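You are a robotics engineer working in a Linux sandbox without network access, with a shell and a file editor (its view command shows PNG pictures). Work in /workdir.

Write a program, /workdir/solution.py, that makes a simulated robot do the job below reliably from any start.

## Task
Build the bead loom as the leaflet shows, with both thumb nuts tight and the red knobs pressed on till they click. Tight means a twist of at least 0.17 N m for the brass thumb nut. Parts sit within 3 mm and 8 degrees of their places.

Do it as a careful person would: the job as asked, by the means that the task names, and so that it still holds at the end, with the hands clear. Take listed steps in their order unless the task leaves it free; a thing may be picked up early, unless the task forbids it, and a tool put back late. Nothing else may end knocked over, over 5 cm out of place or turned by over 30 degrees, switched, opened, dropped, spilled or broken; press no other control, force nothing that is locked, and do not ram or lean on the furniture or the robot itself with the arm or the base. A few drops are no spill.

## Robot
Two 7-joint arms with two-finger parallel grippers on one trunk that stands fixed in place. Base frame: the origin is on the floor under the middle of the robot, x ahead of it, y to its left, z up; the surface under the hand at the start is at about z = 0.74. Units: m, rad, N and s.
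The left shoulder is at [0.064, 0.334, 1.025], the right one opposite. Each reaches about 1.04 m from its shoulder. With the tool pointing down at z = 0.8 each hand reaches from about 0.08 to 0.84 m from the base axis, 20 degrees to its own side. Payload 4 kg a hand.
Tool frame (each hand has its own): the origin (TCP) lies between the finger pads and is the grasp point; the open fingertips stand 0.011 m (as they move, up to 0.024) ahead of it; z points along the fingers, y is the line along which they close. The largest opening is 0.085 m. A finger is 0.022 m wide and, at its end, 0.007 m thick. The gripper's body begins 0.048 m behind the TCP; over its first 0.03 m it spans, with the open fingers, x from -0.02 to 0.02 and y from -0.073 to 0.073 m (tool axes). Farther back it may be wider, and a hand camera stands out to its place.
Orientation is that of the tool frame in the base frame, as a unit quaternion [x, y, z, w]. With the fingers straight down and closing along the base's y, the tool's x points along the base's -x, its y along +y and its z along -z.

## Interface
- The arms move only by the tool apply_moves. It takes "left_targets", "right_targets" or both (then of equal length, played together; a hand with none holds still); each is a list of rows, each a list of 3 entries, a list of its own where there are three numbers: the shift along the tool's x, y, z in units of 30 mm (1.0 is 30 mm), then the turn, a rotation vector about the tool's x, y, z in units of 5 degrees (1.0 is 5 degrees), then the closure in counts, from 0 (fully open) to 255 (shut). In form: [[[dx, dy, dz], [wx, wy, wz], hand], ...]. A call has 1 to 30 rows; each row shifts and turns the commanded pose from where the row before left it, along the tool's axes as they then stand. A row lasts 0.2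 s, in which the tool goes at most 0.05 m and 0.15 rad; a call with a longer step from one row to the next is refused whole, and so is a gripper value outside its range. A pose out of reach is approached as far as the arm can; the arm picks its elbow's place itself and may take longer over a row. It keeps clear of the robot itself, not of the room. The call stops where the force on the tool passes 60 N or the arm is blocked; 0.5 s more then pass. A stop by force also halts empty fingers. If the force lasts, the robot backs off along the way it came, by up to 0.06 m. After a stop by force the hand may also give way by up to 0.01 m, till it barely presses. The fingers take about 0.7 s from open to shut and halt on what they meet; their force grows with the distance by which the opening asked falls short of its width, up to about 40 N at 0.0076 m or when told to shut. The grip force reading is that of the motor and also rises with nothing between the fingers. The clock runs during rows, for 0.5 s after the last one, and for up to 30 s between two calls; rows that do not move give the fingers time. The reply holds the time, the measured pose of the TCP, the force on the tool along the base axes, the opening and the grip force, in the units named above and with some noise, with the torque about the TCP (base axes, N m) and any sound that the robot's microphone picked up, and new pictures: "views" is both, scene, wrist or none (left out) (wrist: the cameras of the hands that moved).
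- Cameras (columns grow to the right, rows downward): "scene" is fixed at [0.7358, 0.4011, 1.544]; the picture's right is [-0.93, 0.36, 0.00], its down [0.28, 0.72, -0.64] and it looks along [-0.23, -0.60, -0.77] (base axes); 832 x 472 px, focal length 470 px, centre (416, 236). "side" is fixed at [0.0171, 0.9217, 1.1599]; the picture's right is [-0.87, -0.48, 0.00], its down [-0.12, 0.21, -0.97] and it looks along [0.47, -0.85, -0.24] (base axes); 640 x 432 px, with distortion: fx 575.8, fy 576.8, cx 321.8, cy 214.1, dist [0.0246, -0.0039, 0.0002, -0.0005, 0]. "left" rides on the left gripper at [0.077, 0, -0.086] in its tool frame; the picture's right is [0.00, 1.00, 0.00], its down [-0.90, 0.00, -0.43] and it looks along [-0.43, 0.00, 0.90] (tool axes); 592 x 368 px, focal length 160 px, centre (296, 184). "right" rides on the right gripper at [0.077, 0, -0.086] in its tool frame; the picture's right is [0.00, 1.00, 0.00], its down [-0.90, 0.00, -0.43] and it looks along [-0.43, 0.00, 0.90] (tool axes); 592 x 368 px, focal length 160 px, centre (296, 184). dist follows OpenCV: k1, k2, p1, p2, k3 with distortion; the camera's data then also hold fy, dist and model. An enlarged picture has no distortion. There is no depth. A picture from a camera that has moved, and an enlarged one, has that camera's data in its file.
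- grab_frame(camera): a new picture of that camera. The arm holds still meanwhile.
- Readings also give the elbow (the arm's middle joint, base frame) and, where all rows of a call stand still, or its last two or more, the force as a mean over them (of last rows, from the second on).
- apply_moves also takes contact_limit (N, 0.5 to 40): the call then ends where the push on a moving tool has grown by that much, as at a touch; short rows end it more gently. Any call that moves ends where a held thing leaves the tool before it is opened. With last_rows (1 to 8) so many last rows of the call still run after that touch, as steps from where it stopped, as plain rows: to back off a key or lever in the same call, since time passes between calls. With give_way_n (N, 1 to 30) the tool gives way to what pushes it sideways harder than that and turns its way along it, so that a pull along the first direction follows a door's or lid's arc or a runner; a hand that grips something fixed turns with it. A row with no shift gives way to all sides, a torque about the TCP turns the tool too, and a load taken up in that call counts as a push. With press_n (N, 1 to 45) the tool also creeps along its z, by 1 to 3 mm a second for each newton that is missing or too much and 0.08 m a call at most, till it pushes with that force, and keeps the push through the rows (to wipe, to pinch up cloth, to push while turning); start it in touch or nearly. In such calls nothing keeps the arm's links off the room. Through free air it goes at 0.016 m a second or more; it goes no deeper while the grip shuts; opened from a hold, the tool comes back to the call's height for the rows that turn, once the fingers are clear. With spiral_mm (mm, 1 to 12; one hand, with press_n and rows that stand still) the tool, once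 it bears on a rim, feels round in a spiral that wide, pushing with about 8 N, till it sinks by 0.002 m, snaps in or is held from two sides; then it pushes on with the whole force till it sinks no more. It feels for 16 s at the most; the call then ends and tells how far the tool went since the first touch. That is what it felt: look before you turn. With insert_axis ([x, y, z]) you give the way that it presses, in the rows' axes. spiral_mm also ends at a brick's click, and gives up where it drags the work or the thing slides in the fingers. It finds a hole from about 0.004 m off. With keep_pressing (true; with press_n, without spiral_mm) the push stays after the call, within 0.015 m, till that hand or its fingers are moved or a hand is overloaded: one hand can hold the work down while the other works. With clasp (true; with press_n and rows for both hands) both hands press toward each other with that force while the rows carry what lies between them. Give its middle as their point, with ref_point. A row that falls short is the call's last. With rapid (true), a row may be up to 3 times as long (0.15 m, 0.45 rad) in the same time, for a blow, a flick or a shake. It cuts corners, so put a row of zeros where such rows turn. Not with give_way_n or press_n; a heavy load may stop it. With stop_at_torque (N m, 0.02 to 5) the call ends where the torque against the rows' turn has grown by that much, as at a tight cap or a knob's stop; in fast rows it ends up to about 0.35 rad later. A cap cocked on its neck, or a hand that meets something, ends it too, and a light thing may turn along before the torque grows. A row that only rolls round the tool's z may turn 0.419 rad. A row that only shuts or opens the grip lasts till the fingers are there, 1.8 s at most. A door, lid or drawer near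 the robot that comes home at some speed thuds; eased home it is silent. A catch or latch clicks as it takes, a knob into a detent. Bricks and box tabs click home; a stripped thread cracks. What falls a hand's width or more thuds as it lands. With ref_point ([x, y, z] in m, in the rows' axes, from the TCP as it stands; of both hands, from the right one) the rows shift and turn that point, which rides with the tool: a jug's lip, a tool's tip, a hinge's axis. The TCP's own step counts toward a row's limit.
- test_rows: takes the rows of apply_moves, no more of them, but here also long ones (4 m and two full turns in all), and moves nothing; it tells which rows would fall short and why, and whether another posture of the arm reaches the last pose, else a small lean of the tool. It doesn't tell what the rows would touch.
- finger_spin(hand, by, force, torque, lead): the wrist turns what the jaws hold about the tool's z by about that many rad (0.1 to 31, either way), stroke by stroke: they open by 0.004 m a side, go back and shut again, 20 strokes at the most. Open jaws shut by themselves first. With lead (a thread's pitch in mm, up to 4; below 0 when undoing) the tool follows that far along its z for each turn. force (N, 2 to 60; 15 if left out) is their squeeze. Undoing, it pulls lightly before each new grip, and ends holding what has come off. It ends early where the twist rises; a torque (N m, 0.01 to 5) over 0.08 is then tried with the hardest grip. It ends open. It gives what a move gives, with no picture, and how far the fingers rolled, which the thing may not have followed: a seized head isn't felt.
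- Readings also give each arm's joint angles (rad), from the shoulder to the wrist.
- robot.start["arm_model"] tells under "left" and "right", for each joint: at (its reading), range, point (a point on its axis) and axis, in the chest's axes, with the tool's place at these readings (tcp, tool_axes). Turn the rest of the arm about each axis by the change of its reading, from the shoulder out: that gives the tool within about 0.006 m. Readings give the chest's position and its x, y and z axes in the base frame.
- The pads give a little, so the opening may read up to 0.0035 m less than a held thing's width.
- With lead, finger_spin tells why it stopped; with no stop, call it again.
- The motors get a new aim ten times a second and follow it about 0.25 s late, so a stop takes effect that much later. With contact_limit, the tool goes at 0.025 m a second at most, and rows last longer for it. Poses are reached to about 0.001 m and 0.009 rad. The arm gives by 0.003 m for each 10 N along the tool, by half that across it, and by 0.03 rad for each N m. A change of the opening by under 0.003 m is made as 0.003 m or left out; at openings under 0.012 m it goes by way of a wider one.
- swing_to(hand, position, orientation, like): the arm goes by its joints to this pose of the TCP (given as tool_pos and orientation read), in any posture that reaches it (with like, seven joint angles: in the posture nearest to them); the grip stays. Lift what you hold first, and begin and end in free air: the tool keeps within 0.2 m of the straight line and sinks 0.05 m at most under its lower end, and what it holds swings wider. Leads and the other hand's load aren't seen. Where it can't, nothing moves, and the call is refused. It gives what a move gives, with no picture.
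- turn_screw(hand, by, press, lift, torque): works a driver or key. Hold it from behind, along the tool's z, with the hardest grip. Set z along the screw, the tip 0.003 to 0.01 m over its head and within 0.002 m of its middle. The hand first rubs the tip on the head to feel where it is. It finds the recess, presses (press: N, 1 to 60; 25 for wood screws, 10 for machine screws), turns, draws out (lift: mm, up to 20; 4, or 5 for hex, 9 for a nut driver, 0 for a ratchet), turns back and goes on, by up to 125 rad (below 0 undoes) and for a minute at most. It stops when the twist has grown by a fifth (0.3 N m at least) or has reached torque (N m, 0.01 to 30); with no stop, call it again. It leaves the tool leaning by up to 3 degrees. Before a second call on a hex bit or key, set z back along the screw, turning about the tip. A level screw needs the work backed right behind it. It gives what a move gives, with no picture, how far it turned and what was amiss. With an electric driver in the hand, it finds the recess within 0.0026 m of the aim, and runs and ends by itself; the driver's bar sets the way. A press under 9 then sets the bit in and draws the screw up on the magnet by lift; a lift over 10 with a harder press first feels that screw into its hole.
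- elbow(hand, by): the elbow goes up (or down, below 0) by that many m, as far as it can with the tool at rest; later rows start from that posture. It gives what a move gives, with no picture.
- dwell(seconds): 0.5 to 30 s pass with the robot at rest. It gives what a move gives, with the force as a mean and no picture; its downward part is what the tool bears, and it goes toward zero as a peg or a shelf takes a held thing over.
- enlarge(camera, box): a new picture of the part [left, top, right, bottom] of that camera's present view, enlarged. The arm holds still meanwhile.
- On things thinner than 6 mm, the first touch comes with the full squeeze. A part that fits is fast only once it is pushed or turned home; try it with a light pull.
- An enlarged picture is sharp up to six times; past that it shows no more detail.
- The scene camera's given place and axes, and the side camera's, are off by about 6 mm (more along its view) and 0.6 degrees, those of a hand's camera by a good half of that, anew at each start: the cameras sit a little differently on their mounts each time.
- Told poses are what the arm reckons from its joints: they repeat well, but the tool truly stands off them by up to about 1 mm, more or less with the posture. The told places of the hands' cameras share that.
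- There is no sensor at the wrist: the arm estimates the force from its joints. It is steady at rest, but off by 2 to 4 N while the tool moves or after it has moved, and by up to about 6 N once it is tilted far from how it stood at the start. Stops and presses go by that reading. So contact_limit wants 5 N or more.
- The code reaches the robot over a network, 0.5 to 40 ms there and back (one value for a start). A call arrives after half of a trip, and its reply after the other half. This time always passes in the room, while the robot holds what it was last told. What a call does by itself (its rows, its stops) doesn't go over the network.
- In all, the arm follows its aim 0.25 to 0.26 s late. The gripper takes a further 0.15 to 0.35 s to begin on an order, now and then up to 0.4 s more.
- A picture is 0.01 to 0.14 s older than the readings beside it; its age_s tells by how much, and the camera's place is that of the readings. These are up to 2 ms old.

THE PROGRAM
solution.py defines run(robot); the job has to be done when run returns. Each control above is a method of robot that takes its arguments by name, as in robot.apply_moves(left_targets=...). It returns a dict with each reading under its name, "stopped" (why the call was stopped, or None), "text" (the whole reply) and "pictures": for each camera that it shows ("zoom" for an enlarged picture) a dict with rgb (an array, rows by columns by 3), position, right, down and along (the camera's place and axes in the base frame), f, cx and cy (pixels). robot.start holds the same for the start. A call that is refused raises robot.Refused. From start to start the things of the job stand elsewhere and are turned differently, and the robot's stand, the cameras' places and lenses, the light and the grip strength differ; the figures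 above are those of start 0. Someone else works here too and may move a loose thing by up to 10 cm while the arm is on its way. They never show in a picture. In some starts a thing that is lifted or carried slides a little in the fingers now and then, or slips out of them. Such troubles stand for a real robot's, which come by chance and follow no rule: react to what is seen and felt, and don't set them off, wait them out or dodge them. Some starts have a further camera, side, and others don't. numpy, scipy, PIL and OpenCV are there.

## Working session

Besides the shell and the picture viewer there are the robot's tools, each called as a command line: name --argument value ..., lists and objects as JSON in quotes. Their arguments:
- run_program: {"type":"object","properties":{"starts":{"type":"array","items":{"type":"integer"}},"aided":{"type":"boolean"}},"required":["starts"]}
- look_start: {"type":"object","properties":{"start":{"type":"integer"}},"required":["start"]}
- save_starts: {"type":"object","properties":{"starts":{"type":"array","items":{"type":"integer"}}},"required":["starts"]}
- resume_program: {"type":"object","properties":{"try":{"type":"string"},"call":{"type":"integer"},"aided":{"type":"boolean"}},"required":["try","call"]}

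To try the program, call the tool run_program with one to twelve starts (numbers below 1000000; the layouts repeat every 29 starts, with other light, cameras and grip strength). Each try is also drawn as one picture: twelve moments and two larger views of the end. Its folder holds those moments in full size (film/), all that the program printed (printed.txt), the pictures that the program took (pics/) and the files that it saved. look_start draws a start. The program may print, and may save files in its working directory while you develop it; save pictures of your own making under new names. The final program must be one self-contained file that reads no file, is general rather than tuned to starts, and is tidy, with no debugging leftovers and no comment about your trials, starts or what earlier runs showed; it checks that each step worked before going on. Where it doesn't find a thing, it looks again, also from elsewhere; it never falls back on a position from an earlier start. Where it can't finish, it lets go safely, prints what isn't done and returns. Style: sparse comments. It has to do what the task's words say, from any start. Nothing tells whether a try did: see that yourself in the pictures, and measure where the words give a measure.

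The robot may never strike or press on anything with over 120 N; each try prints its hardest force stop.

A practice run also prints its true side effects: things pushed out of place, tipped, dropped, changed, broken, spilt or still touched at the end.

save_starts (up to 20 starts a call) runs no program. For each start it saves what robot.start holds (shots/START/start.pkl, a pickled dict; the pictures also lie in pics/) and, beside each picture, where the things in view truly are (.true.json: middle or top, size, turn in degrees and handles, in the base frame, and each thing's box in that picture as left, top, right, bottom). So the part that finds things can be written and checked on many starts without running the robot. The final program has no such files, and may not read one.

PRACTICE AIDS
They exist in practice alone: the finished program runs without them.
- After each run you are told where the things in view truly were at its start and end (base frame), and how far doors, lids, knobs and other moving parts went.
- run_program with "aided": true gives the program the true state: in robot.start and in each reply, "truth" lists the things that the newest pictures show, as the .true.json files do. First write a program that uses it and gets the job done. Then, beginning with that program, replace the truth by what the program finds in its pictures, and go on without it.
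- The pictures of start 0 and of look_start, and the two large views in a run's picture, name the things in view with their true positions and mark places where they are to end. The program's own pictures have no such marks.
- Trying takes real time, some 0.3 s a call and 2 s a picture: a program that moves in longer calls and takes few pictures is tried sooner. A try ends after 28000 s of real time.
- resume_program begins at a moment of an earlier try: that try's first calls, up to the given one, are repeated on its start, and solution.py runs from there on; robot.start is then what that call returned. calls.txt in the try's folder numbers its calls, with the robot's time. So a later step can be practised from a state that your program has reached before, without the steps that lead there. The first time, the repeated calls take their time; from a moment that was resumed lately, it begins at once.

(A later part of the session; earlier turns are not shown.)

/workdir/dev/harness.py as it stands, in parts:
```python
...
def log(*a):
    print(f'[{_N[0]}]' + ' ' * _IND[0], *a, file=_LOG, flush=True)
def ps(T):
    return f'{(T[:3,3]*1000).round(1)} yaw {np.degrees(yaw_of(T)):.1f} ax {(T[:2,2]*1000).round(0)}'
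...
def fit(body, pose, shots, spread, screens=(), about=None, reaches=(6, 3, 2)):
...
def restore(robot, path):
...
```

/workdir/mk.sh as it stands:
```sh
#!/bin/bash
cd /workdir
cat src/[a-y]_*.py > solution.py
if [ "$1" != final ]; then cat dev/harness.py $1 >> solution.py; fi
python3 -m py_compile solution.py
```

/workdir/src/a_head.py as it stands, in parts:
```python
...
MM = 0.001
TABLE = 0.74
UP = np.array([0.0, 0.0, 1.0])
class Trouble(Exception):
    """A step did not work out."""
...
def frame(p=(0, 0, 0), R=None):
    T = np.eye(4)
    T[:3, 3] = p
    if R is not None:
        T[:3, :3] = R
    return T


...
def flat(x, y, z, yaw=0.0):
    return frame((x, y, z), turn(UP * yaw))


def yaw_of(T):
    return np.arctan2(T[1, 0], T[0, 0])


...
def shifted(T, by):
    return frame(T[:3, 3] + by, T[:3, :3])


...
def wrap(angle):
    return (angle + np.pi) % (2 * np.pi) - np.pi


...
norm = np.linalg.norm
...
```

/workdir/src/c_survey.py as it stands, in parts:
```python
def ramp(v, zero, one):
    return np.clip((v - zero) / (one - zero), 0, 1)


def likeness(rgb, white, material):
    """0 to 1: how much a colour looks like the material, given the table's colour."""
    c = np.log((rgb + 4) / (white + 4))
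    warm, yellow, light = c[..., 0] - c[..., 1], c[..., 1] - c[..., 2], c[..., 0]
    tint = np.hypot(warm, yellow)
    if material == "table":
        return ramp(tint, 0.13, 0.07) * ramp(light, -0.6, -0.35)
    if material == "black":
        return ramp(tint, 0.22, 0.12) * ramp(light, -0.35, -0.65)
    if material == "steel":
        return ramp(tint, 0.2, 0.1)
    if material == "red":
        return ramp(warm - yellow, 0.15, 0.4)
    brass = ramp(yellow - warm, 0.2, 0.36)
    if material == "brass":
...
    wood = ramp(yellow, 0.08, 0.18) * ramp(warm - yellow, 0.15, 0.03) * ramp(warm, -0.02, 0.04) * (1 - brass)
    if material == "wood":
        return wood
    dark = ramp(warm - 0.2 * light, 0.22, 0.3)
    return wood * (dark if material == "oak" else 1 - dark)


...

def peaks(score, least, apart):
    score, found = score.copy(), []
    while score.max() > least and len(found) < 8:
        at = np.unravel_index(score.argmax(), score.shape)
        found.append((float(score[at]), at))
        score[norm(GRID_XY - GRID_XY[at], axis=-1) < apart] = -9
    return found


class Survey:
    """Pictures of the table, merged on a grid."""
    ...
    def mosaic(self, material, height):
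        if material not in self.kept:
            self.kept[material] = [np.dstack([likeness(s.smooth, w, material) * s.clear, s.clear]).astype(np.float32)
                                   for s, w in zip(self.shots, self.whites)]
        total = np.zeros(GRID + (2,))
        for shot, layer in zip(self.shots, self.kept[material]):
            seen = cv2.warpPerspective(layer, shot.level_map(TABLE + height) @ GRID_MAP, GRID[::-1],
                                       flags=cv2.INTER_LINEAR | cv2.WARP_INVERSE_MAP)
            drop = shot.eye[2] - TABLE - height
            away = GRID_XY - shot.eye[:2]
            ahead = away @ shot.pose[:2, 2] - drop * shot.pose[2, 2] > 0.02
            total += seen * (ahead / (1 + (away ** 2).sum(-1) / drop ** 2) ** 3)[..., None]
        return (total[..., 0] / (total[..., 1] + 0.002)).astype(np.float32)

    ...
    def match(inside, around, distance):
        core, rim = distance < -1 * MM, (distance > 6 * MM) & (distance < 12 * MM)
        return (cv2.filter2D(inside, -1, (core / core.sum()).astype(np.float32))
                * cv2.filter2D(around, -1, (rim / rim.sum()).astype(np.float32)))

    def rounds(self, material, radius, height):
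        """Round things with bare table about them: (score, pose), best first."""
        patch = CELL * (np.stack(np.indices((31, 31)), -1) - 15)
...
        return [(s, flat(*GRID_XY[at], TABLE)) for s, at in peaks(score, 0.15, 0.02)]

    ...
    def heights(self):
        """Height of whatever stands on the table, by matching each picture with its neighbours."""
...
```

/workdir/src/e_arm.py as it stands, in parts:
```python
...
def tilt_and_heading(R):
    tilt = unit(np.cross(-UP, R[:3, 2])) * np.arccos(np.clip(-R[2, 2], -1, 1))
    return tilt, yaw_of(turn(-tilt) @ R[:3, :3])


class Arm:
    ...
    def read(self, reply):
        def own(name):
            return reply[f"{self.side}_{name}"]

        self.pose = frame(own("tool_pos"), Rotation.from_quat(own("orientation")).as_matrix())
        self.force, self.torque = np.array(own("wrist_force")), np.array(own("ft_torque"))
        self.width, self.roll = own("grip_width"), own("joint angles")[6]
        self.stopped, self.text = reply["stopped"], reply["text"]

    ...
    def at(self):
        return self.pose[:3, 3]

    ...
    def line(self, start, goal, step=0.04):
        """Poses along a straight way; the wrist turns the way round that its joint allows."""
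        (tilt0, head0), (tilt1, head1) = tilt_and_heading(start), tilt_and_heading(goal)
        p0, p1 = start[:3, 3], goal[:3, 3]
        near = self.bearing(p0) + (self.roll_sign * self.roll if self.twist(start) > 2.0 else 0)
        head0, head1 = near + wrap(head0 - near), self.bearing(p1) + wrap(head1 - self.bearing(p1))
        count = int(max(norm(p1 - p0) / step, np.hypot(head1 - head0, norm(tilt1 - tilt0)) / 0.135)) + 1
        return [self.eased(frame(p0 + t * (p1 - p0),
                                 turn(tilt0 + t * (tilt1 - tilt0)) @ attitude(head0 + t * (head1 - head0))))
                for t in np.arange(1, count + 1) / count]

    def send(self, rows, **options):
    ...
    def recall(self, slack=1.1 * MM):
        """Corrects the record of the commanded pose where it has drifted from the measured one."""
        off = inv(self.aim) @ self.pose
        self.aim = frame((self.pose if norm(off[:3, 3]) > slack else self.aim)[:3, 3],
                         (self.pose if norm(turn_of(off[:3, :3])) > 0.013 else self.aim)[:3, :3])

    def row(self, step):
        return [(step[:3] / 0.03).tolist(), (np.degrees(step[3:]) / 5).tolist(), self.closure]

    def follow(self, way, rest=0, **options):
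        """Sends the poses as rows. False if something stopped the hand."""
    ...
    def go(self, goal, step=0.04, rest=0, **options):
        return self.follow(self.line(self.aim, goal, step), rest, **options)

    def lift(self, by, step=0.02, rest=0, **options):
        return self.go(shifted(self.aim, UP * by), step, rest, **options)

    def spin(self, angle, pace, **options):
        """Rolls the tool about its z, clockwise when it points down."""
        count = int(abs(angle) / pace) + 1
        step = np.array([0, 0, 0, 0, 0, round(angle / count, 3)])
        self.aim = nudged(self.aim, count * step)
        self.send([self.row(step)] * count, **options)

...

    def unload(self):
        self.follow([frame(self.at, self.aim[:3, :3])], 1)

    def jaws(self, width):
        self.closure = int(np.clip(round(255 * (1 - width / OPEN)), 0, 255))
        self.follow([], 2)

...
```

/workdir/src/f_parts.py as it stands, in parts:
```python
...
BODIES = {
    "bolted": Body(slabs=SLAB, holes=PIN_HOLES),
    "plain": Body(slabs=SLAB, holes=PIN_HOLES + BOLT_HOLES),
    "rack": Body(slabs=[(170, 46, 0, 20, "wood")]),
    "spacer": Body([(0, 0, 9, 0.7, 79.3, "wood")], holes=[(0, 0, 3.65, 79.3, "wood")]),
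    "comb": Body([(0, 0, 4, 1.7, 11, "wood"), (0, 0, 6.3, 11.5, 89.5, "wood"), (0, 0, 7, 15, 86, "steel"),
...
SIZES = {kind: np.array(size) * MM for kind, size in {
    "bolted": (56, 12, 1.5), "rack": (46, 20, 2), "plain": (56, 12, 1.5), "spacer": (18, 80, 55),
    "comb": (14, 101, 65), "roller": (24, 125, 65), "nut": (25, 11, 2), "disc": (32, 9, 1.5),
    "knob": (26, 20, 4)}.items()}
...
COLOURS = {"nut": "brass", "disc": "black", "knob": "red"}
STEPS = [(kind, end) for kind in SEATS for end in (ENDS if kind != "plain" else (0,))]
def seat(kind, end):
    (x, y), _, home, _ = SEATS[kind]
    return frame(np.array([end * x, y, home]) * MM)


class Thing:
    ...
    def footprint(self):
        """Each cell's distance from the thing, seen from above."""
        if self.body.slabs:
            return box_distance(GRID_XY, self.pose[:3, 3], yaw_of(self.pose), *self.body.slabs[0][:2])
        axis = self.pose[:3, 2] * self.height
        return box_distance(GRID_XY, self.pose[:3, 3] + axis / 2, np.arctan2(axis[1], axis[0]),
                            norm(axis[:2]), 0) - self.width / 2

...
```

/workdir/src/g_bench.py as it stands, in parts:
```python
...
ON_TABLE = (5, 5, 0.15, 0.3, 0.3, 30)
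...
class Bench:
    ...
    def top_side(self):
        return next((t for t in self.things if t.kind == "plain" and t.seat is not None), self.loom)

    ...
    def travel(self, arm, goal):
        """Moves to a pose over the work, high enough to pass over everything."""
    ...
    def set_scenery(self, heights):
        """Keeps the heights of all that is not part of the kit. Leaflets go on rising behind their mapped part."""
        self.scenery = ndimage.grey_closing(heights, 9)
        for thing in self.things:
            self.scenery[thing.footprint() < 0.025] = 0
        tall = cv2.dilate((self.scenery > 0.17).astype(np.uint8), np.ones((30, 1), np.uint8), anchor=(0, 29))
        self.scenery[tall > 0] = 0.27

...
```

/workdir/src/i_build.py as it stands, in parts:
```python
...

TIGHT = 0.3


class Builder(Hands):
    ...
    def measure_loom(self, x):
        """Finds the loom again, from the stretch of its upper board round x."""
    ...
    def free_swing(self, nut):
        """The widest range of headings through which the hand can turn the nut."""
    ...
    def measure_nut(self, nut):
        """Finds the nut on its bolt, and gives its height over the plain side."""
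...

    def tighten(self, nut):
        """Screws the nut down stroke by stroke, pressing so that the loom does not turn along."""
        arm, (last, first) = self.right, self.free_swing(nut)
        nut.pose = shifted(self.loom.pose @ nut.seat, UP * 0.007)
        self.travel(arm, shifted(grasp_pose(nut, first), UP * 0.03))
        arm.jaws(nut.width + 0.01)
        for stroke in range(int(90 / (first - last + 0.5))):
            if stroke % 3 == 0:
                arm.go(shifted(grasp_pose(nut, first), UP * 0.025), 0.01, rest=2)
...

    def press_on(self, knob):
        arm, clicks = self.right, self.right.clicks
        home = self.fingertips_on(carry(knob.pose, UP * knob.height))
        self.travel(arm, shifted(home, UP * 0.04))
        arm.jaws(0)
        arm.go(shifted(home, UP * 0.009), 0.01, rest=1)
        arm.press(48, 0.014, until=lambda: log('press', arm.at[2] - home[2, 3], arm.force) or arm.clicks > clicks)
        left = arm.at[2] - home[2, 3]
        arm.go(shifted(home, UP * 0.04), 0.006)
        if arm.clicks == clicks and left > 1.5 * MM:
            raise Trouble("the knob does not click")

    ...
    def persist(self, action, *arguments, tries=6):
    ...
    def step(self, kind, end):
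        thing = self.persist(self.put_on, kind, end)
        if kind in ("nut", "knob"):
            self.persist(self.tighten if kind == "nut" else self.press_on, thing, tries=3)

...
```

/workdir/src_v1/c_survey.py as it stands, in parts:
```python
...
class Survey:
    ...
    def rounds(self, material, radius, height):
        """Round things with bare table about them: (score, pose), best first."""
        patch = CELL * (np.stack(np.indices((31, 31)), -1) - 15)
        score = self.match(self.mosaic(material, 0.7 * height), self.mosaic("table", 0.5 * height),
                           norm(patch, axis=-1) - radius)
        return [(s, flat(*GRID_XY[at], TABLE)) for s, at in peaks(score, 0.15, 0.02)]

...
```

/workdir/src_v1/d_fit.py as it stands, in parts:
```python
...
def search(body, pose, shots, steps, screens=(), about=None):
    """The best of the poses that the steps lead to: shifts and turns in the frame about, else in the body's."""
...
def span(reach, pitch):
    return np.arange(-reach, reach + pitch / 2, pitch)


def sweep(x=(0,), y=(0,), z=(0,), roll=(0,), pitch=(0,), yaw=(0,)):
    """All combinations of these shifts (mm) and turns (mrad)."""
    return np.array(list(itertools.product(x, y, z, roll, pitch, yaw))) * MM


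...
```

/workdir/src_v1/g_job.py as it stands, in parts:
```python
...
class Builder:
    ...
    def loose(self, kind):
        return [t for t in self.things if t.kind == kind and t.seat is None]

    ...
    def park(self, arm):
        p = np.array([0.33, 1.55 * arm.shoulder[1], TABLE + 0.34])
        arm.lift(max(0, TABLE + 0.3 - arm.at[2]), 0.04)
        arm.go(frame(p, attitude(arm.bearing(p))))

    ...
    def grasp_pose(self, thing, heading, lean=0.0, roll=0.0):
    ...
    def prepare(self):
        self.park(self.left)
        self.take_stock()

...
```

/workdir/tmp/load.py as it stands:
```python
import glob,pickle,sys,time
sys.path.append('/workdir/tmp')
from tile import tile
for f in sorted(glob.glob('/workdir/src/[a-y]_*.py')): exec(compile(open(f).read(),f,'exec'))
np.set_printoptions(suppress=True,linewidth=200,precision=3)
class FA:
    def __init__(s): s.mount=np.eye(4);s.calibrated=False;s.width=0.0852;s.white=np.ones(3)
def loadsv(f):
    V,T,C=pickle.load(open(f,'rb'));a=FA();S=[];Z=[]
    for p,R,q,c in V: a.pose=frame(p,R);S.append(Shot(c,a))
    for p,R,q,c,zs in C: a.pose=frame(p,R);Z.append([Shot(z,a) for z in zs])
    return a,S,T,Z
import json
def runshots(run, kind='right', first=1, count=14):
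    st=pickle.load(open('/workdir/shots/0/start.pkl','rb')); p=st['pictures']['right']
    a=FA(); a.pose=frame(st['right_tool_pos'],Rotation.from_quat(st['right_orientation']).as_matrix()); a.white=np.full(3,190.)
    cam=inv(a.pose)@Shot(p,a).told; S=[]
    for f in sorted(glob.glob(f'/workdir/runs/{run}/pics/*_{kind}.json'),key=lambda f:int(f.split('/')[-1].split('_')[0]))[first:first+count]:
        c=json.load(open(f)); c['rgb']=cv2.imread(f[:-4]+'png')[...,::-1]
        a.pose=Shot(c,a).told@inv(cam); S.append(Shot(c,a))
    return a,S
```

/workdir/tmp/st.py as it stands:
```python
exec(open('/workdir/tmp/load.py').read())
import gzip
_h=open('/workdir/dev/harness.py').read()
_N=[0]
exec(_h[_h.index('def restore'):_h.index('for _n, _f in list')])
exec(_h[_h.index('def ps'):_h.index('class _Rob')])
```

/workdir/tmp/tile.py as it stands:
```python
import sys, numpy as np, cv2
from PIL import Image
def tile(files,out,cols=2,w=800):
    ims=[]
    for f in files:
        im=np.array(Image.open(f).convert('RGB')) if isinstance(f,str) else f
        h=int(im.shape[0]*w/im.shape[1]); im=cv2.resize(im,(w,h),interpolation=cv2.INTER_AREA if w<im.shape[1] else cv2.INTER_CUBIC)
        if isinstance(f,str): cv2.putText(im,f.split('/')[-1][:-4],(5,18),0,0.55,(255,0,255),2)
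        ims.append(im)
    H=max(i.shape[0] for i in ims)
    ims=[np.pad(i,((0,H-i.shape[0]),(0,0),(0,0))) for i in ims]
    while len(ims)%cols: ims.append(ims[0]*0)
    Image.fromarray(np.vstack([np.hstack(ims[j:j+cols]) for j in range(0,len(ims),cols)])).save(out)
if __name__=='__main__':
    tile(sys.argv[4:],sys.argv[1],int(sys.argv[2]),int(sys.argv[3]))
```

```bash
cd /workdir && python3 - <<'E'
import re
p='src/c_survey.py'; s=open(p).read()
s=s.replace('''    if material == "brass":
        return brass
''','''    if material == "brass":
        return np.maximum(brass, ramp(light + 0.5 * yellow, 0.05, 0.15) * ramp(warm, 0.06, 0.03))
''')
s=s.replace('''        score = self.match(self.mosaic(material, 0.7 * height), self.mosaic("table", 0.5 * height),
                           norm(patch, axis=-1) - radius)
''','''        inside = self.mosaic(material, 0.7 * height)
        score = self.match(inside, self.mosaic("table", 0.5 * height) * (1 - inside), norm(patch, axis=-1) - radius)
''')
open(p,'w').write(s)
E
cat > tmp/t1.py <<'E'
exec(open('/workdir/tmp/load.py').read())
for r in ['019_start0','019_start4','008_start6','008_start18','008_start26','008_start49','008_start53','009_start23']:
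    a,S=runshots(r); sv=Survey(S); print(r,np.median(sv.whites,0))
    for k,c in COLOURS.items(): print('  ',k,[(round(s,2),p[:2,3].round(2).tolist()) for s,p in sv.rounds(c,SIZES[k][0]/2,SIZES[k][1])[:4]])
E
python3 tmp/t1.py
```

```text
019_start0 [177.311 176.983 165.562]
   nut [(0.79, [0.61, -0.34]), (0.52, [0.79, -0.59]), (0.46, [0.76, 0.02]), (0.46, [0.79, -0.76])]
   disc [(0.97, [0.68, 0.11]), (0.9, [0.61, -0.21]), (0.41, [0.28, 0.21]), (0.41, [0.19, -0.78])]
   knob [(0.91, [0.51, -0.34]), (0.86, [0.8, 0.09]), (0.31, [1.04, -0.69]), (0.3, [0.96, -0.86])]
019_start4 [198.286 196.003 191.856]
   nut [(0.82, [0.61, -0.28]), (0.75, [0.74, -0.02]), (0.48, [0.85, -0.82]), (0.44, [0.85, -0.64])]
   disc [(0.97, [0.91, -0.48]), (0.95, [0.6, 0.1]), (0.43, [0.32, 0.16]), (0.35, [0.24, -0.79])]
   knob [(0.92, [0.76, -0.4]), (0.77, [0.87, 0.11]), (0.37, [0.89, 0.11]), (0.28, [1.05, -0.7])]
008_start6 [185.127 185.192 172.574]
   nut [(0.78, [0.51, -0.1]), (0.61, [0.44, -0.25]), (0.43, [0.8, -0.68]), (0.37, [0.88, -0.84])]
   disc [(0.94, [0.74, -0.36]), (0.78, [0.4, -0.18]), (0.42, [0.28, 0.11]), (0.32, [0.19, -0.78])]
   knob [(0.98, [0.65, 0.04]), (0.95, [0.44, -0.58]), (0.28, [0.48, 0.22]), (0.26, [1.05, -0.85])]
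008_start18 [199.631 191.971 176.601]
   nut [(0.86, [0.75, -0.46]), (0.85, [0.54, 0.12]), (0.45, [0.82, -0.01]), (0.43, [0.85, -0.59])]
   disc [(0.95, [0.85, 0.1]), (0.92, [0.82, -0.46]), (0.41, [0.33, 0.2]), (0.41, [0.24, -0.78])]
   knob [(0.95, [0.67, 0.12]), (0.9, [0.43, -0.43]), (0.29, [1.03, -0.86]), (0.26, [0.83, -0.22])]
008_start26 [185.588 191.626 200.584]
   nut [(0.66, [0.48, -0.21]), (0.58, [0.46, 0.02]), (0.41, [0.8, -0.1]), (0.4, [1.06, 0.23])]
   disc [(0.88, [0.53, -0.02]), (0.8, [0.43, -0.4]), (0.41, [0.24, -0.78]), (0.37, [0.33, 0.21])]
   knob [(0.98, [0.46, 0.16]), (0.91, [0.48, -0.16]), (0.3, [1.03, -0.86]), (0.26, [0.83, -0.32])]
008_start49 [179.636 170.257 159.344]
   nut [(0.82, [0.6, 0.13]), (0.78, [0.72, -0.37]), (0.49, [0.8, -0.76]), (0.43, [0.8, -0.58])]
   disc [(0.97, [0.73, -0.55]), (0.77, [0.5, 0.16]), (0.4, [0.18, -0.78]), (0.36, [0.19, -0.74])]
   knob [(0.97, [0.65, 0.1]), (0.87, [0.79, -0.48]), (0.27, [0.98, -0.87]), (0.27, [1.06, -0.68])]
008_start53 [195.446 185.735 177.158]
   nut [(0.8, [0.53, -0.16]), (0.74, [0.44, -0.17]), (0.45, [0.81, -0.76]), (0.44, [0.81, -0.58])]
   disc [(0.95, [0.58, -0.24]), (0.93, [0.54, 0.07]), (0.4, [0.18, -0.78]), (0.39, [0.27, 0.22])]
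   knob [(0.98, [0.58, 0.16]), (0.93, [0.44, -0.23]), (0.33, [0.98, -0.87]), (0.26, [1.06, -0.68])]
009_start23 [172.163 167.797 160.999]
   nut [(0.84, [0.56, -0.09]), (0.84, [0.66, -0.17]), (0.47, [0.8, -0.59]), (0.41, [0.44, 0.05])]
   disc [(0.93, [0.61, -0.3]), (0.79, [0.4, 0.05]), (0.4, [0.28, 0.21]), (0.4, [0.18, -0.78])]
   knob [(0.97, [0.48, 0.03]), (0.86, [0.67, -0.48]), (0.31, [0.99, -0.88]), (0.27, [1.07, -0.7])]
```

```bash
cd /workdir && python3 - <<'E'
p='src/c_survey.py'; s=open(p).read()
s=s.replace('''def peaks(score''','''def backdrop(shot, white):
    """The table's colour as it varies over the picture."""
    weight = (likeness(shot.smooth, white, "table") * shot.clear)[..., None]
    mean = cv2.blur(np.dstack([shot.smooth * weight, weight]), (int(0.3 * shot.f),) * 2)
    return (mean[..., :3] + 0.02 * white) / (mean[..., 3:] + 0.02)


def peaks(score''')
s=s.replace('''            self.kept[material] = [np.dstack([likeness(s.smooth, w, material) * s.clear, s.clear]).astype(np.float32)
                                   for s, w in zip(self.shots, self.whites)]
''','''            self.kept[material] = [
                np.dstack([likeness(s.smooth, backdrop(s, white), material) * s.clear, s.clear]).astype(np.float32)
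                for s, white in zip(self.shots, self.whites)]
''')
open(p,'w').write(s)
E
python3 tmp/t1.py
```

```text
019_start0 [177.311 176.983 165.562]
   nut [(0.82, [0.61, -0.34]), (0.62, [0.36, 0.09]), (0.54, [0.8, -0.59]), (0.49, [0.54, 0.31])]
   disc [(0.97, [0.68, 0.11]), (0.91, [0.61, -0.21]), (0.47, [0.29, 0.21]), (0.41, [0.19, -0.78])]
   knob [(0.91, [0.51, -0.34]), (0.83, [0.8, 0.09]), (0.45, [0.49, 0.31]), (0.33, [0.96, -0.86])]
019_start4 [198.286 196.003 191.856]
   nut [(0.81, [0.61, -0.28]), (0.74, [0.74, -0.02]), (0.53, [0.84, -0.4]), (0.5, [0.85, -0.82])]
   disc [(0.98, [0.91, -0.48]), (0.95, [0.6, 0.1]), (0.49, [0.33, 0.16]), (0.36, [0.24, -0.79])]
   knob [(0.91, [0.76, -0.4]), (0.76, [0.87, 0.11]), (0.45, [0.53, 0.27]), (0.37, [0.89, 0.11])]
008_start6 [185.127 185.192 172.574]
   nut [(0.83, [0.51, -0.1]), (0.76, [0.44, -0.25]), (0.49, [0.81, -0.69]), (0.48, [0.95, -0.68])]
   disc [(0.98, [0.74, -0.36]), (0.96, [0.4, -0.18]), (0.48, [0.28, 0.11]), (0.32, [0.19, -0.77])]
   knob [(0.98, [0.65, 0.04]), (0.94, [0.44, -0.58]), (0.43, [0.49, 0.22]), (0.36, [0.47, 0.22])]
008_start18 [199.631 191.971 176.601]
   nut [(0.91, [0.54, 0.12]), (0.86, [0.75, -0.46]), (0.53, [0.85, -0.59]), (0.49, [0.85, -0.85])]
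   disc [(0.95, [0.82, -0.46]), (0.95, [0.85, 0.1]), (0.48, [0.34, 0.2]), (0.41, [0.24, -0.78])]
   knob [(0.95, [0.67, 0.12]), (0.89, [0.43, -0.43]), (0.31, [1.03, -0.86]), (0.27, [0.83, -0.22])]
008_start26 [185.588 191.626 200.584]
   nut [(0.63, [0.48, -0.21]), (0.59, [0.46, 0.02]), (0.53, [0.85, -0.58]), (0.49, [0.82, -0.5])]
   disc [(0.92, [0.53, -0.02]), (0.88, [0.43, -0.4]), (0.48, [0.33, 0.21]), (0.41, [0.24, -0.78])]
   knob [(0.98, [0.46, 0.16]), (0.95, [0.48, -0.16]), (0.32, [1.03, -0.86]), (0.28, [0.83, -0.32])]
008_start49 [179.636 170.257 159.344]
   nut [(0.84, [0.6, 0.13]), (0.8, [0.72, -0.37]), (0.49, [0.8, -0.37]), (0.46, [0.81, -0.58])]
   disc [(0.96, [0.73, -0.55]), (0.91, [0.5, 0.16]), (0.45, [0.28, 0.21]), (0.4, [0.18, -0.78])]
   knob [(0.97, [0.65, 0.1]), (0.87, [0.79, -0.48]), (0.3, [0.98, -0.87]), (0.27, [1.06, -0.68])]
008_start53 [195.446 185.735 177.158]
   nut [(0.78, [0.53, -0.16]), (0.71, [0.44, -0.17]), (0.47, [0.8, -0.36]), (0.45, [0.81, -0.58])]
   disc [(0.96, [0.58, -0.24]), (0.95, [0.54, 0.07]), (0.51, [0.28, 0.22]), (0.41, [0.18, -0.78])]
   knob [(0.98, [0.58, 0.16]), (0.92, [0.44, -0.23]), (0.35, [0.98, -0.87]), (0.25, [1.06, -0.68])]
009_start23 [172.163 167.797 160.999]
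   nut [(0.84, [0.66, -0.17]), (0.84, [0.56, -0.09]), (0.49, [0.54, 0.31]), (0.49, [0.81, -0.6])]
   disc [(0.95, [0.4, 0.05]), (0.95, [0.61, -0.3]), (0.5, [0.28, 0.21]), (0.4, [0.18, -0.78])]
   knob [(0.97, [0.48, 0.03]), (0.88, [0.67, -0.48]), (0.44, [0.48, 0.32]), (0.33, [0.99, -0.88])]
```

```bash
cd /workdir && cat > tmp/t1.py <<'E'
exec(open('/workdir/tmp/st.py').read())
for r in ['019_start0','019_start4','008_start6','008_start26','008_start53']:
    a,S=runshots(r); 
    if r<'010': pass
    else: a.mount=restore(None,f'/workdir/runs/{r}/state_*prepare.pkl').right.mount
    sv=Survey(S); a.white=np.median(sv.whites,0); print(r)
    for k,c in COLOURS.items():
        o=[]; t=time.time()
        for s,p in sv.rounds(c,SIZES[k][0]/2,SIZES[k][1])[:6]:
            sh=sorted(S,key=lambda s:norm(s.eye-p[:3,3]))[:4]
            q=search(BODIES[k],p,sh,sweep(span(8,1),span(8,1)))
            q,share,_=fit(BODIES[k],q,sh,ON_TABLE,reaches=(3,2))
            o.append((round(s,2),round(share,2)))
        print('  ',k,o,round(time.time()-t,1))
E
python3 tmp/t1.py
```

```text
019_start0
   nut [(0.89, 0.97), (0.61, 0.73), (0.56, 0.53), (0.52, 0.39), (0.47, 0.28), (0.46, 0.52)] 0.9
   disc [(0.98, 1.0), (0.96, 1.0), (0.49, 0.44), (0.41, 0.46), (0.36, 0.32), (0.32, 0.28)] 0.7
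   knob [(0.94, 0.97), (0.85, 0.98), (0.43, 0.61), (0.34, 0.45), (0.34, 0.33), (0.3, 0.41)] 0.7
019_start4
   nut [(0.81, 0.98), (0.74, 0.89), (0.53, 0.51), (0.5, 0.29), (0.5, 0.24), (0.47, 0.51)] 0.8
   disc [(0.98, 1.0), (0.96, 1.0), (0.49, 0.41), (0.36, 0.47), (0.33, 0.32), (0.32, 0.19)] 0.6
   knob [(0.9, 1.0), (0.77, 0.96), (0.52, 0.46), (0.45, 0.58), (0.32, 0.5), (0.29, 0.34)] 0.6
008_start6
   nut [(0.83, 0.96), (0.76, 0.86), (0.49, 0.39), (0.48, 0.3), (0.47, 0.52), (0.37, 0.38)] 0.8
   disc [(0.98, 0.98), (0.96, 1.0), (0.48, 0.47), (0.32, 0.36), (0.32, 0.35), (0.32, 0.37)] 0.7
   knob [(0.98, 1.0), (0.94, 1.0), (0.43, 0.59), (0.36, 0.54), (0.32, 0.52), (0.29, 0.7)] 0.6
008_start26
   nut [(0.63, 0.96), (0.59, 0.96), (0.53, 0.44), (0.49, 0.54), (0.48, 0.39), (0.42, 0.47)] 0.8
   disc [(0.92, 1.0), (0.88, 1.0), (0.48, 0.37), (0.41, 0.42), (0.34, 0.38), (0.32, 0.49)] 0.6
   knob [(0.98, 0.9), (0.95, 0.91), (0.32, 0.3), (0.28, 0.51), (0.24, 0.42), (0.23, 0.38)] 0.7
008_start53
   nut [(0.78, 0.85), (0.71, 0.75), (0.47, 0.6), (0.45, 0.43), (0.4, 0.21), (0.38, 0.29)] 1.0
   disc [(0.96, 0.88), (0.95, 0.82), (0.51, 0.34), (0.41, 0.39), (0.36, 0.33), (0.32, 0.16)] 0.8
   knob [(0.98, 0.81), (0.92, 0.99), (0.35, 0.28), (0.25, 0.43), (0.24, 0.33), (0.23, 0.39)] 0.8
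```

```bash
cd /workdir
cat > dev/t.py <<'E'
def main(robot):
    b = restore(robot, '/workdir/runs/019_start0/state_0478_step.pkl'); arm = b.right
    _r = Arm.read
    def rd(s, reply): _r(s, reply); s.q = reply[s.side + '_joint angles']; s.el = reply[s.side + '_elbow']
    Arm.read = rd
    b.loose('nut')[0].pose = flat(.368, .098, TABLE)
    nut = [t for t in b.things if t.kind == 'nut' and t.seat is not None][0]
    last, first = b.free_swing(nut)
    def st(s): log('X', s, 'z %.1f yaw %.2f lag %.2f' % (arm.at[2] * 1000, np.degrees(yaw_of(arm.pose)), np.degrees(wrap(yaw_of(arm.pose) - yaw_of(arm.aim)))), arm.force, arm.torque, arm.width)
    for depth in (0.0045, 0.009, 0.015):
        arm.go(shifted(grasp_pose(nut, first), UP * 0.025), 0.01, rest=2)
        b.measure_nut(nut); log('X loom', ps(b.loom.pose), arm.q, arm.el)
        arm.go(shifted(grasp_pose(nut, first), UP * 0.001), 0.006, rest=1)
        arm.jaws(0); st('grip')
        arm.lift(-depth, 0.003, rest=2); st('press')
        for i in range(5):
            arm.spin(0.06, 0.05); st('spin')
        arm.follow([], 10); st('wait')
        arm.follow([frame(arm.at + UP * -0.001, arm.aim[:3, :3])], 2); st('unload')
        arm.jaws(nut.width + 0.01); st('open')
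    arm.go(shifted(grasp_pose(nut, first), UP * 0.025), 0.01, rest=2)
    b.measure_nut(nut); log('X loom', ps(b.loom.pose), arm.q, arm.el)
    b.persist(b.put_on, 'nut', 1)
    for k, e in STEPS[-4:]: b.step(k, e); log('X q', arm.q, arm.el)
    b.park(arm)
E
./mk.sh dev/t.py
```

```text
(no output)
```

resume_program --try "019_start0" --call 478 --aided true

```text
start 0: the program ran to its end; ended at 772 s after 54 calls; force stops 0; side effects: none; picture: runs/020_start0/film.png
truly, at the start (base frame, m): bolted loom side middle [0.448, -0.181, 0.801], turned -22.0 degrees; plain loom side middle [0.693, -0.151, 0.746], turned -87.0 degrees; oak spacer tube middle [0.607, -0.013, 0.8], turned -80.0 degrees; spring comb middle [0.55, -0.023, 0.8], turned -80.0 degrees; warp roller middle [0.493, -0.033, 0.812], turned -80.0 degrees; black ratchet disc middle [0.685, 0.111, 0.744], turned -73.0 degrees; oak spacer tube middle [0.632, -0.416, 0.8], turned -94.0 degrees; spring comb middle [0.574, -0.412, 0.8], turned -94.0 degrees; warp roller middle [0.516, -0.408, 0.812], turned -94.0 degrees; black ratchet disc middle [0.615, -0.209, 0.744], turned -19.0 degrees; brass thumb nut middle [0.368, 0.098, 0.745], turned 139.0 degrees; red roller knob middle [0.809, 0.093, 0.75], turned 109.0 degrees; brass thumb nut middle [0.615, -0.34, 0.745], turned 101.0 degrees; red roller knob middle [0.509, -0.332, 0.75], turned -153.0 degrees; oak parts rack middle [0.55, -0.023, 0.758], turned -80.0 degrees; gold barrel bead middle [0.554, -0.536, 0.749], turned -110.0 degrees
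truly, at the end (base frame, m): bolted loom side middle [0.452, -0.176, 0.801], turned -27.0 degrees; plain loom side middle [0.452, -0.176, 0.838], turned -28.0 degrees; oak spacer tube middle [0.413, -0.169, 0.792], turned -87.0 degrees; spring comb middle [0.524, -0.198, 0.792], turned -83.0 degrees; warp roller middle [0.547, -0.231, 0.804], turned -157.0 degrees; black ratchet disc middle [0.685, 0.111, 0.744], turned -73.0 degrees; oak spacer tube middle [0.481, -0.204, 0.792], turned -100.0 degrees; spring comb middle [0.393, -0.13, 0.792], turned -124.0 degrees; warp roller middle [0.353, -0.13, 0.804], turned -87.0 degrees; black ratchet disc middle [0.615, -0.209, 0.744], turned -19.0 degrees; brass thumb nut middle [0.368, 0.098, 0.745], turned 139.0 degrees; red roller knob middle [0.809, 0.093, 0.75], turned 109.0 degrees; brass thumb nut middle [0.413, -0.169, 0.849], turned 42.0 degrees; red roller knob middle [0.509, -0.332, 0.75], turned -153.0 degrees; oak parts rack middle [0.55, -0.023, 0.758], turned -80.0 degrees; oak parts rack middle [0.574, -0.412, 0.758], turned -94.0 degrees
^^^^^^^^^^^^^^^^^^^^
  File "solution.py", line 1408, in persist
    raise Trouble(str(trouble))
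<run_path>.Trouble: no hand can get at the thumb nut

real 824 s; ['527:ferry:no hand can get at the thumb nut', '528:ferry:no hand can get at the thumb nut', '529:ferry:no hand can get at the thumb nut', '530:ferry:no hand can get at the thumb nut', '531:ferry:no hand can get at the thumb nut', '532:ferry:no hand can get at the thumb nut']
```

```bash
cd /workdir && grep " X \|>" runs/020_start0/log.txt | grep -v -- "->" | cut -c1-170; cat > tmp/t2.py <<'E'
exec(open('/workdir/tmp/st.py').read())
ims=[]
for r in ('019_start0','019_start4'):
    b=restore(None,f'/workdir/runs/{r}/state_*prepare.pkl')
    h=b.heights(); im=cv2.applyColorMap((h/0.27*255).clip(0,255).astype(np.uint8),cv2.COLORMAP_JET); im[h==0]=255; ims.append(im[::-1,::-1])
cv2.imwrite('tmp/o.png',np.hstack(ims))
E
python3 tmp/t2.py
```

```text
[482] X loom [ 451.  -178.6  739.6] yaw -23.1 ax [0. 0.] [-0.38, 1.22, -1.785, 1.92, 1.169, 1.644, 1.166] [0.42, -0.488, 1.175]
[484] X grip z 869.7 yaw 157.99 lag -0.32 [-0.3 -1.   1.6] [0.   0.03 0.27] 0.0247
[485] X press z 869.7 yaw 157.99 lag -0.32 [-1.5 -2.  10.4] [0.05 0.05 0.29] 0.0247
[486] X spin z 869.4 yaw 155.18 lag 0.31 [ 0.5 -0.9 11. ] [-0.27  0.29  0.35] 0.0247
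[487] X spin z 869.1 yaw 151.51 lag 0.08 [-0.3 -2.  10.9] [-0.09  0.24  0.19] 0.0245
[488] X spin z 868.9 yaw 148.20 lag 0.21 [-1.2 -1.2 10.2] [-0.14  0.14  0.43] 0.0245
[489] X spin z 868.7 yaw 145.09 lag 0.53 [0.4 0.4 8.9] [-0.31  0.19  0.42] 0.0245
[490] X spin z 868.7 yaw 141.83 lag 0.71 [-0.9 -0.2  8.8] [-0.04 -0.06  0.53] 0.0245
[491] X wait z 868.6 yaw 141.46 lag 0.35 [-1.   0.4  8.2] [-0.21 -0.01  0.43] 0.0245
[492] X unload z 868.6 yaw 141.32 lag 0.20 [-1.2 -0.5  4.5] [ 0.06 -0.18  0.33] 0.0245
[493] X open z 867.4 yaw 140.99 lag -0.12 [-0.7  0.3  1.4] [-0.1  -0.07  0.19] 0.0353
[497] X loom [ 451.  -178.4  739.6] yaw -25.9 ax [0. 0.] [-0.379, 1.227, -1.792, 1.92, 1.175, 1.648, 1.162] [0.421, -0.4881, 1.172]
[499] X grip z 869.4 yaw 157.99 lag -0.32 [ 1.3 -0.3  1.8] [0.03 0.29 0.17] 0.0247
[500] X press z 869.4 yaw 157.99 lag -0.32 [-1.5 -3.3 22. ] [-0.03  0.41  0.18] 0.0247
[501] X spin z 868.6 yaw 155.04 lag 0.17 [-2.6 -3.8 19.4] [0.11 0.09 0.24] 0.0247
[502] X spin z 867.8 yaw 151.40 lag -0.03 [-0.4 -4.6 17.4] [0.2  0.16 0.3 ] 0.0247
[503] X spin z 867.8 yaw 148.09 lag 0.10 [-1.2 -5.5 17.7] [0.26 0.15 0.31] 0.0247
[504] X spin z 867.8 yaw 144.83 lag 0.28 [-2.8 -2.9 17.5] [0.01 0.21 0.27] 0.0247
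[505] X spin z 867.8 yaw 141.32 lag 0.20 [-2.3 -3.3 18.4] [-0.03  0.2   0.37] 0.0247
[506] X wait z 867.8 yaw 141.21 lag 0.09 [-2.1 -3.4 18.3] [0.06 0.27 0.32] 0.0247
[507] X unload z 867.7 yaw 140.99 lag -0.12 [-0.5 -0.8  4.7] [-0.03  0.17  0.23] 0.0247
[508] X open z 866.8 yaw 140.99 lag -0.12 [-0.4 -0.2  2.5] [0.  0.  0.2] 0.0355
[512] X loom [ 451.8 -177.6  739.6] yaw -26.4 ax [0. 0.] [-0.372, 1.23, -1.792, 1.916, 1.178, 1.651, 1.161] [0.423, -0.4859, 1.171]
[514] X grip z 869.8 yaw 158.10 lag -0.21 [ 0.6 -0.8  0.8] [0.02 0.06 0.23] 0.0245
[515] X press z 867.8 yaw 158.21 lag -0.09 [-2.8 -5.2 30.2] [-0.12  0.37  0.31] 0.0245
[516] X spin z 867.8 yaw 155.04 lag 0.17 [-2.9 -5.  31.4] [-0.14  0.27  0.42] 0.0245
[517] X spin z 867.8 yaw 151.76 lag 0.33 [-3.1 -5.5 33.3] [-0.05  0.37  0.33] 0.0245
[518] X spin z 867.8 yaw 148.42 lag 0.43 [-2.8 -5.3 31.1] [-0.07  0.46  0.39] 0.0245
[519] X spin z 867.8 yaw 145.20 lag 0.64 [-3.1 -5.2 31.5] [-0.12  0.41  0.53] 0.0245
[520] X spin z 867.7 yaw 142.08 lag 0.96 [-3.1 -5.2 31. ] [-0.01  0.28  0.7 ] 0.0245
[521] X wait z 867.7 yaw 141.83 lag 0.71 [-3.2 -4.7 30.7] [-0.1   0.32  0.64] 0.0245
[522] X unload z 867.7 yaw 141.10 lag -0.02 [ 0.  -1.8  4.9] [0.05 0.18 0.2 ] 0.0245
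[523] X open z 866.8 yaw 141.10 lag -0.02 [ 1.5 -0.9  3.2] [0.06 0.18 0.09] 0.0353
[527] X loom [ 452.6 -176.7  739.6] yaw -28.1 ax [0. 0.] [-0.365, 1.229, -1.792, 1.909, 1.176, 1.658, 1.159] [0.424, -0.4829, 1.172]
<run_path>.Trouble: no hand can get at the thumb nut
```

View /workdir/tmp/o.png

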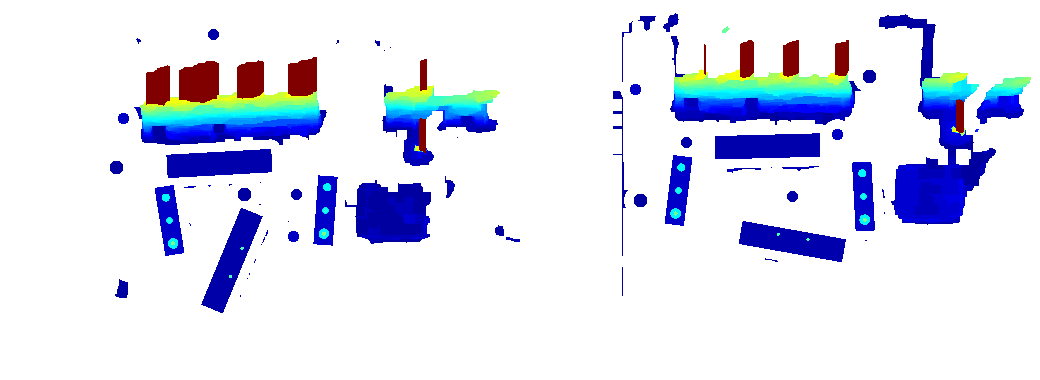

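```bash
cd /workdir
python3 - <<'E'
p='src/i_build.py'; s=open(p).read()
a=s.index('    def tighten('); b=s.index('    def press_on(')
s=s[:a]+'''    def try_twist(self):
        """Turns the gripped nut on a little, and gives the twist with which it resists."""
        arm = self.right
        arm.follow([], 4)
        idle, loaded = [arm.torque[2]], []
        arm.lift(-HOLD_DOWN, 0.003)
        while len(loaded) < 2 or (len(loaded) < 5 and min(loaded[-2:]) - idle[0] < TIGHT):
            arm.spin(0.035, 0.02, rest=3)
            loaded.append(arm.torque[2])
        arm.follow([arm.pose @ flat(0, 0, 0, -0.005)], 4)
        log('twist', idle, loaded, arm.torque[2], ps(arm.pose), arm.width)
        return np.mean(loaded[-2:]) - np.mean(idle + [arm.torque[2]])

    def stroke(self, nut, angle):
        """Turns the gripped nut near its seat, pressing so that the loom does not turn along. True once it is tight."""
        arm = self.right
        while angle > 0.3:
            start, loom = arm.pose, self.loom.pose
            arm.follow([frame(arm.at - UP * HOLD_DOWN, arm.aim[:3, :3])], 1)
            arm.spin(min(angle - 0.2, 1.5), 0.1, stop_at_torque=TIGHT)
            twist = self.try_twist() if arm.stopped else 0
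            angle -= max(wrap(yaw_of(start) - yaw_of(arm.pose)), 0.1)
            self.measure_loom(nut.seat[0, 3])
            log('seg', angle, twist, ps(arm.pose), arm.force, ps(self.loom.pose), arm.joints)
            if twist > 0.8 * TIGHT or wrap(yaw_of(loom) - yaw_of(self.loom.pose)) > 0.06:
                return True
        return False

    def tighten(self, nut):
        arm, (last, first) = self.right, self.free_swing(nut)
        nut.pose = shifted(self.loom.pose @ nut.seat, UP * 0.007)
        self.travel(arm, shifted(grasp_pose(nut, first), UP * 0.025))
        arm.jaws(nut.width + 0.01)
        gap, advance, tight = self.measure_nut(nut), PITCH * (first - last) / (2 * np.pi), False
        for count in range(1, int(0.012 / advance)):
            arm.go(shifted(grasp_pose(nut, first), UP * MM), 0.006, rest=1)
            arm.jaws(0)
            if abs(arm.width - nut.width) > 0.004:
                raise Trouble("the thumb nut is not on its bolt")
            if gap - advance > 1.1 * MM:
                arm.lift(-HOLD_DOWN / 2, 0.003)
                arm.spin(first - last, 0.3)
            else:
                tight = self.stroke(nut, first - last)
            log('stroke', gap, ps(arm.pose), arm.force, arm.joints)
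            arm.unload()
            arm.jaws(nut.width + 0.01)
            arm.spin(-((first + 0.1 - tilt_and_heading(arm.aim)[1]) % (2 * np.pi) - 0.1), 0.41)
            gap, nut.pose = gap - advance, shifted(nut.pose, -UP * min(advance, max(gap, 0)))
            if tight or count % 2 == 0:
                arm.lift(0.025, 0.01, rest=2)
                gap = self.measure_nut(nut)
            if tight and gap < 1.2 * MM:
                return
        raise Trouble("the thumb nut does not get tight")

'''+s[b:]
s=s.replace('TIGHT = 0.3\n','TIGHT = 0.26\nPITCH = 1 * MM\nHOLD_DOWN = 7.5 * MM\n')
open(p,'w').write(s)

p='src/e_arm.py'; s=open(p).read()
s=s.replace('''    def spin(self, angle, pace, **options):''','''    def spin(self, angle, pace, rest=0, **options):''')
s=s.replace('''        self.send([self.row(step)] * count, **options)''','''        self.send([self.row(step)] * count + [self.row(0 * step)] * rest, **options)''')
s=s.replace('''self.width, self.roll = own("grip_width"), own("joint angles")[6]''','''self.width, self.joints = own("grip_width"), own("joint angles")''')
s=s.replace('self.roll_sign * self.roll if','self.roll_sign * self.joints[6] if')
s=s.replace('''    def unload(self):''','''    def raise_elbow(self):
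        if abs(self.joints[2]) > 0.7:
            self.read(self.robot.elbow(hand=self.side, by=0.4))
            self.recall()

    def unload(self):''')
open(p,'w').write(s)

p='src/g_bench.py'; s=open(p).read()
s=s.replace('''        self.scenery = ndimage.grey_closing(heights, 9)
''','''        heights = ndimage.grey_closing(heights, 9)
''').replace('''            self.scenery[thing.footprint() < 0.025] = 0
''','''            heights[thing.footprint() < 0.025] = 0
        self.scenery = np.where(heights < 0.025, ndimage.grey_opening(heights, 4), heights)
''')
open(p,'w').write(s)
E
cat > dev/t.py <<'E'
def main(robot):
    b = restore(robot, '/workdir/runs/019_start0/state_0478_step.pkl'); arm = b.right
    arm.read(robot.start); b.left.read(robot.start)
    n = b.loose('nut')[0]; n.pose = flat(.368, .098, TABLE); b.scenery[n.footprint() < .03] = 0
    log('X q', arm.joints)
    try: arm.raise_elbow()
    except Exception as e: log('X', e)
    log('X q', arm.joints, ps(arm.pose), ps(arm.aim))
    for k, e in STEPS[-5:]: b.step(k, e); log('X q', arm.joints)
    p = b.top_side(); T = min((grasp_pose(p, h) for h in (yaw_of(p.pose), yaw_of(p.pose) + np.pi)), key=arm.twist)
    b.travel(arm, shifted(T, UP * .06)); arm.jaws(.075); arm.go(T, .01); arm.jaws(0); arm.spin(-.8, .1); arm.jaws(.075)
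    b.park(arm)
E
./mk.sh dev/t.py
```

```text
(no output)
```

resume_program --try "019_start0" --call 478 --aided true

```text
start 0: the program ran to its end; ended at 1031 s after 214 calls; force stops 0; side effects: none; picture: runs/021_start0/film.png
truly, at the start (base frame, m): bolted loom side middle [0.448, -0.181, 0.801], turned -22.0 degrees; plain loom side middle [0.693, -0.151, 0.746], turned -87.0 degrees; oak spacer tube middle [0.607, -0.013, 0.8], turned -80.0 degrees; spring comb middle [0.55, -0.023, 0.8], turned -80.0 degrees; warp roller middle [0.493, -0.033, 0.812], turned -80.0 degrees; black ratchet disc middle [0.685, 0.111, 0.744], turned -73.0 degrees; oak spacer tube middle [0.632, -0.416, 0.8], turned -94.0 degrees; spring comb middle [0.574, -0.412, 0.8], turned -94.0 degrees; warp roller middle [0.516, -0.408, 0.812], turned -94.0 degrees; black ratchet disc middle [0.615, -0.209, 0.744], turned -19.0 degrees; brass thumb nut middle [0.368, 0.098, 0.745], turned 139.0 degrees; red roller knob middle [0.809, 0.093, 0.75], turned 109.0 degrees; brass thumb nut middle [0.615, -0.34, 0.745], turned 101.0 degrees; red roller knob middle [0.509, -0.332, 0.75], turned -153.0 degrees; oak parts rack middle [0.55, -0.023, 0.758], turned -80.0 degrees; gold barrel bead middle [0.554, -0.536, 0.749], turned -110.0 degrees
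truly, at the end (base frame, m): bolted loom side middle [0.47, -0.227, 0.801], turned 61.0 degrees; plain loom side middle [0.47, -0.227, 0.838], turned 60.0 degrees; oak spacer tube middle [0.461, -0.266, 0.792], turned 1.0 degrees; spring comb middle [0.494, -0.156, 0.792], turned 13.0 degrees; warp roller middle [0.528, -0.135, 0.804], turned -70.0 degrees; black ratchet disc middle [0.685, 0.111, 0.744], turned -73.0 degrees; oak spacer tube middle [0.499, -0.2, 0.792], turned -12.0 degrees; spring comb middle [0.422, -0.285, 0.792], turned -46.0 degrees; warp roller middle [0.421, -0.325, 0.804], turned 5.0 degrees; black ratchet disc middle [0.616, -0.21, 0.744], turned -17.0 degrees; brass thumb nut middle [0.499, -0.2, 0.849], turned -164.0 degrees; red roller knob middle [0.809, 0.093, 0.75], turned 109.0 degrees; brass thumb nut middle [0.462, -0.266, 0.849], turned 155.0 degrees; red roller knob middle [0.509, -0.332, 0.75], turned -153.0 degrees; oak parts rack middle [0.55, -0.023, 0.758], turned -80.0 degrees; oak parts rack middle [0.574, -0.412, 0.758], turned -94.0 degrees
^^^^^^^^^^^^^^^^^^
  File "solution.py", line 1434, in persist
    raise Trouble(str(trouble))
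<run_path>.Trouble: the plain side is not where it was

real 1060 s; ['625:measure_loom:the plain side is not where it was', '687:find:the plain side was not found', '692:measure_loom:the plain side is not where it was', '692:step:the plain side is not where it was']
```

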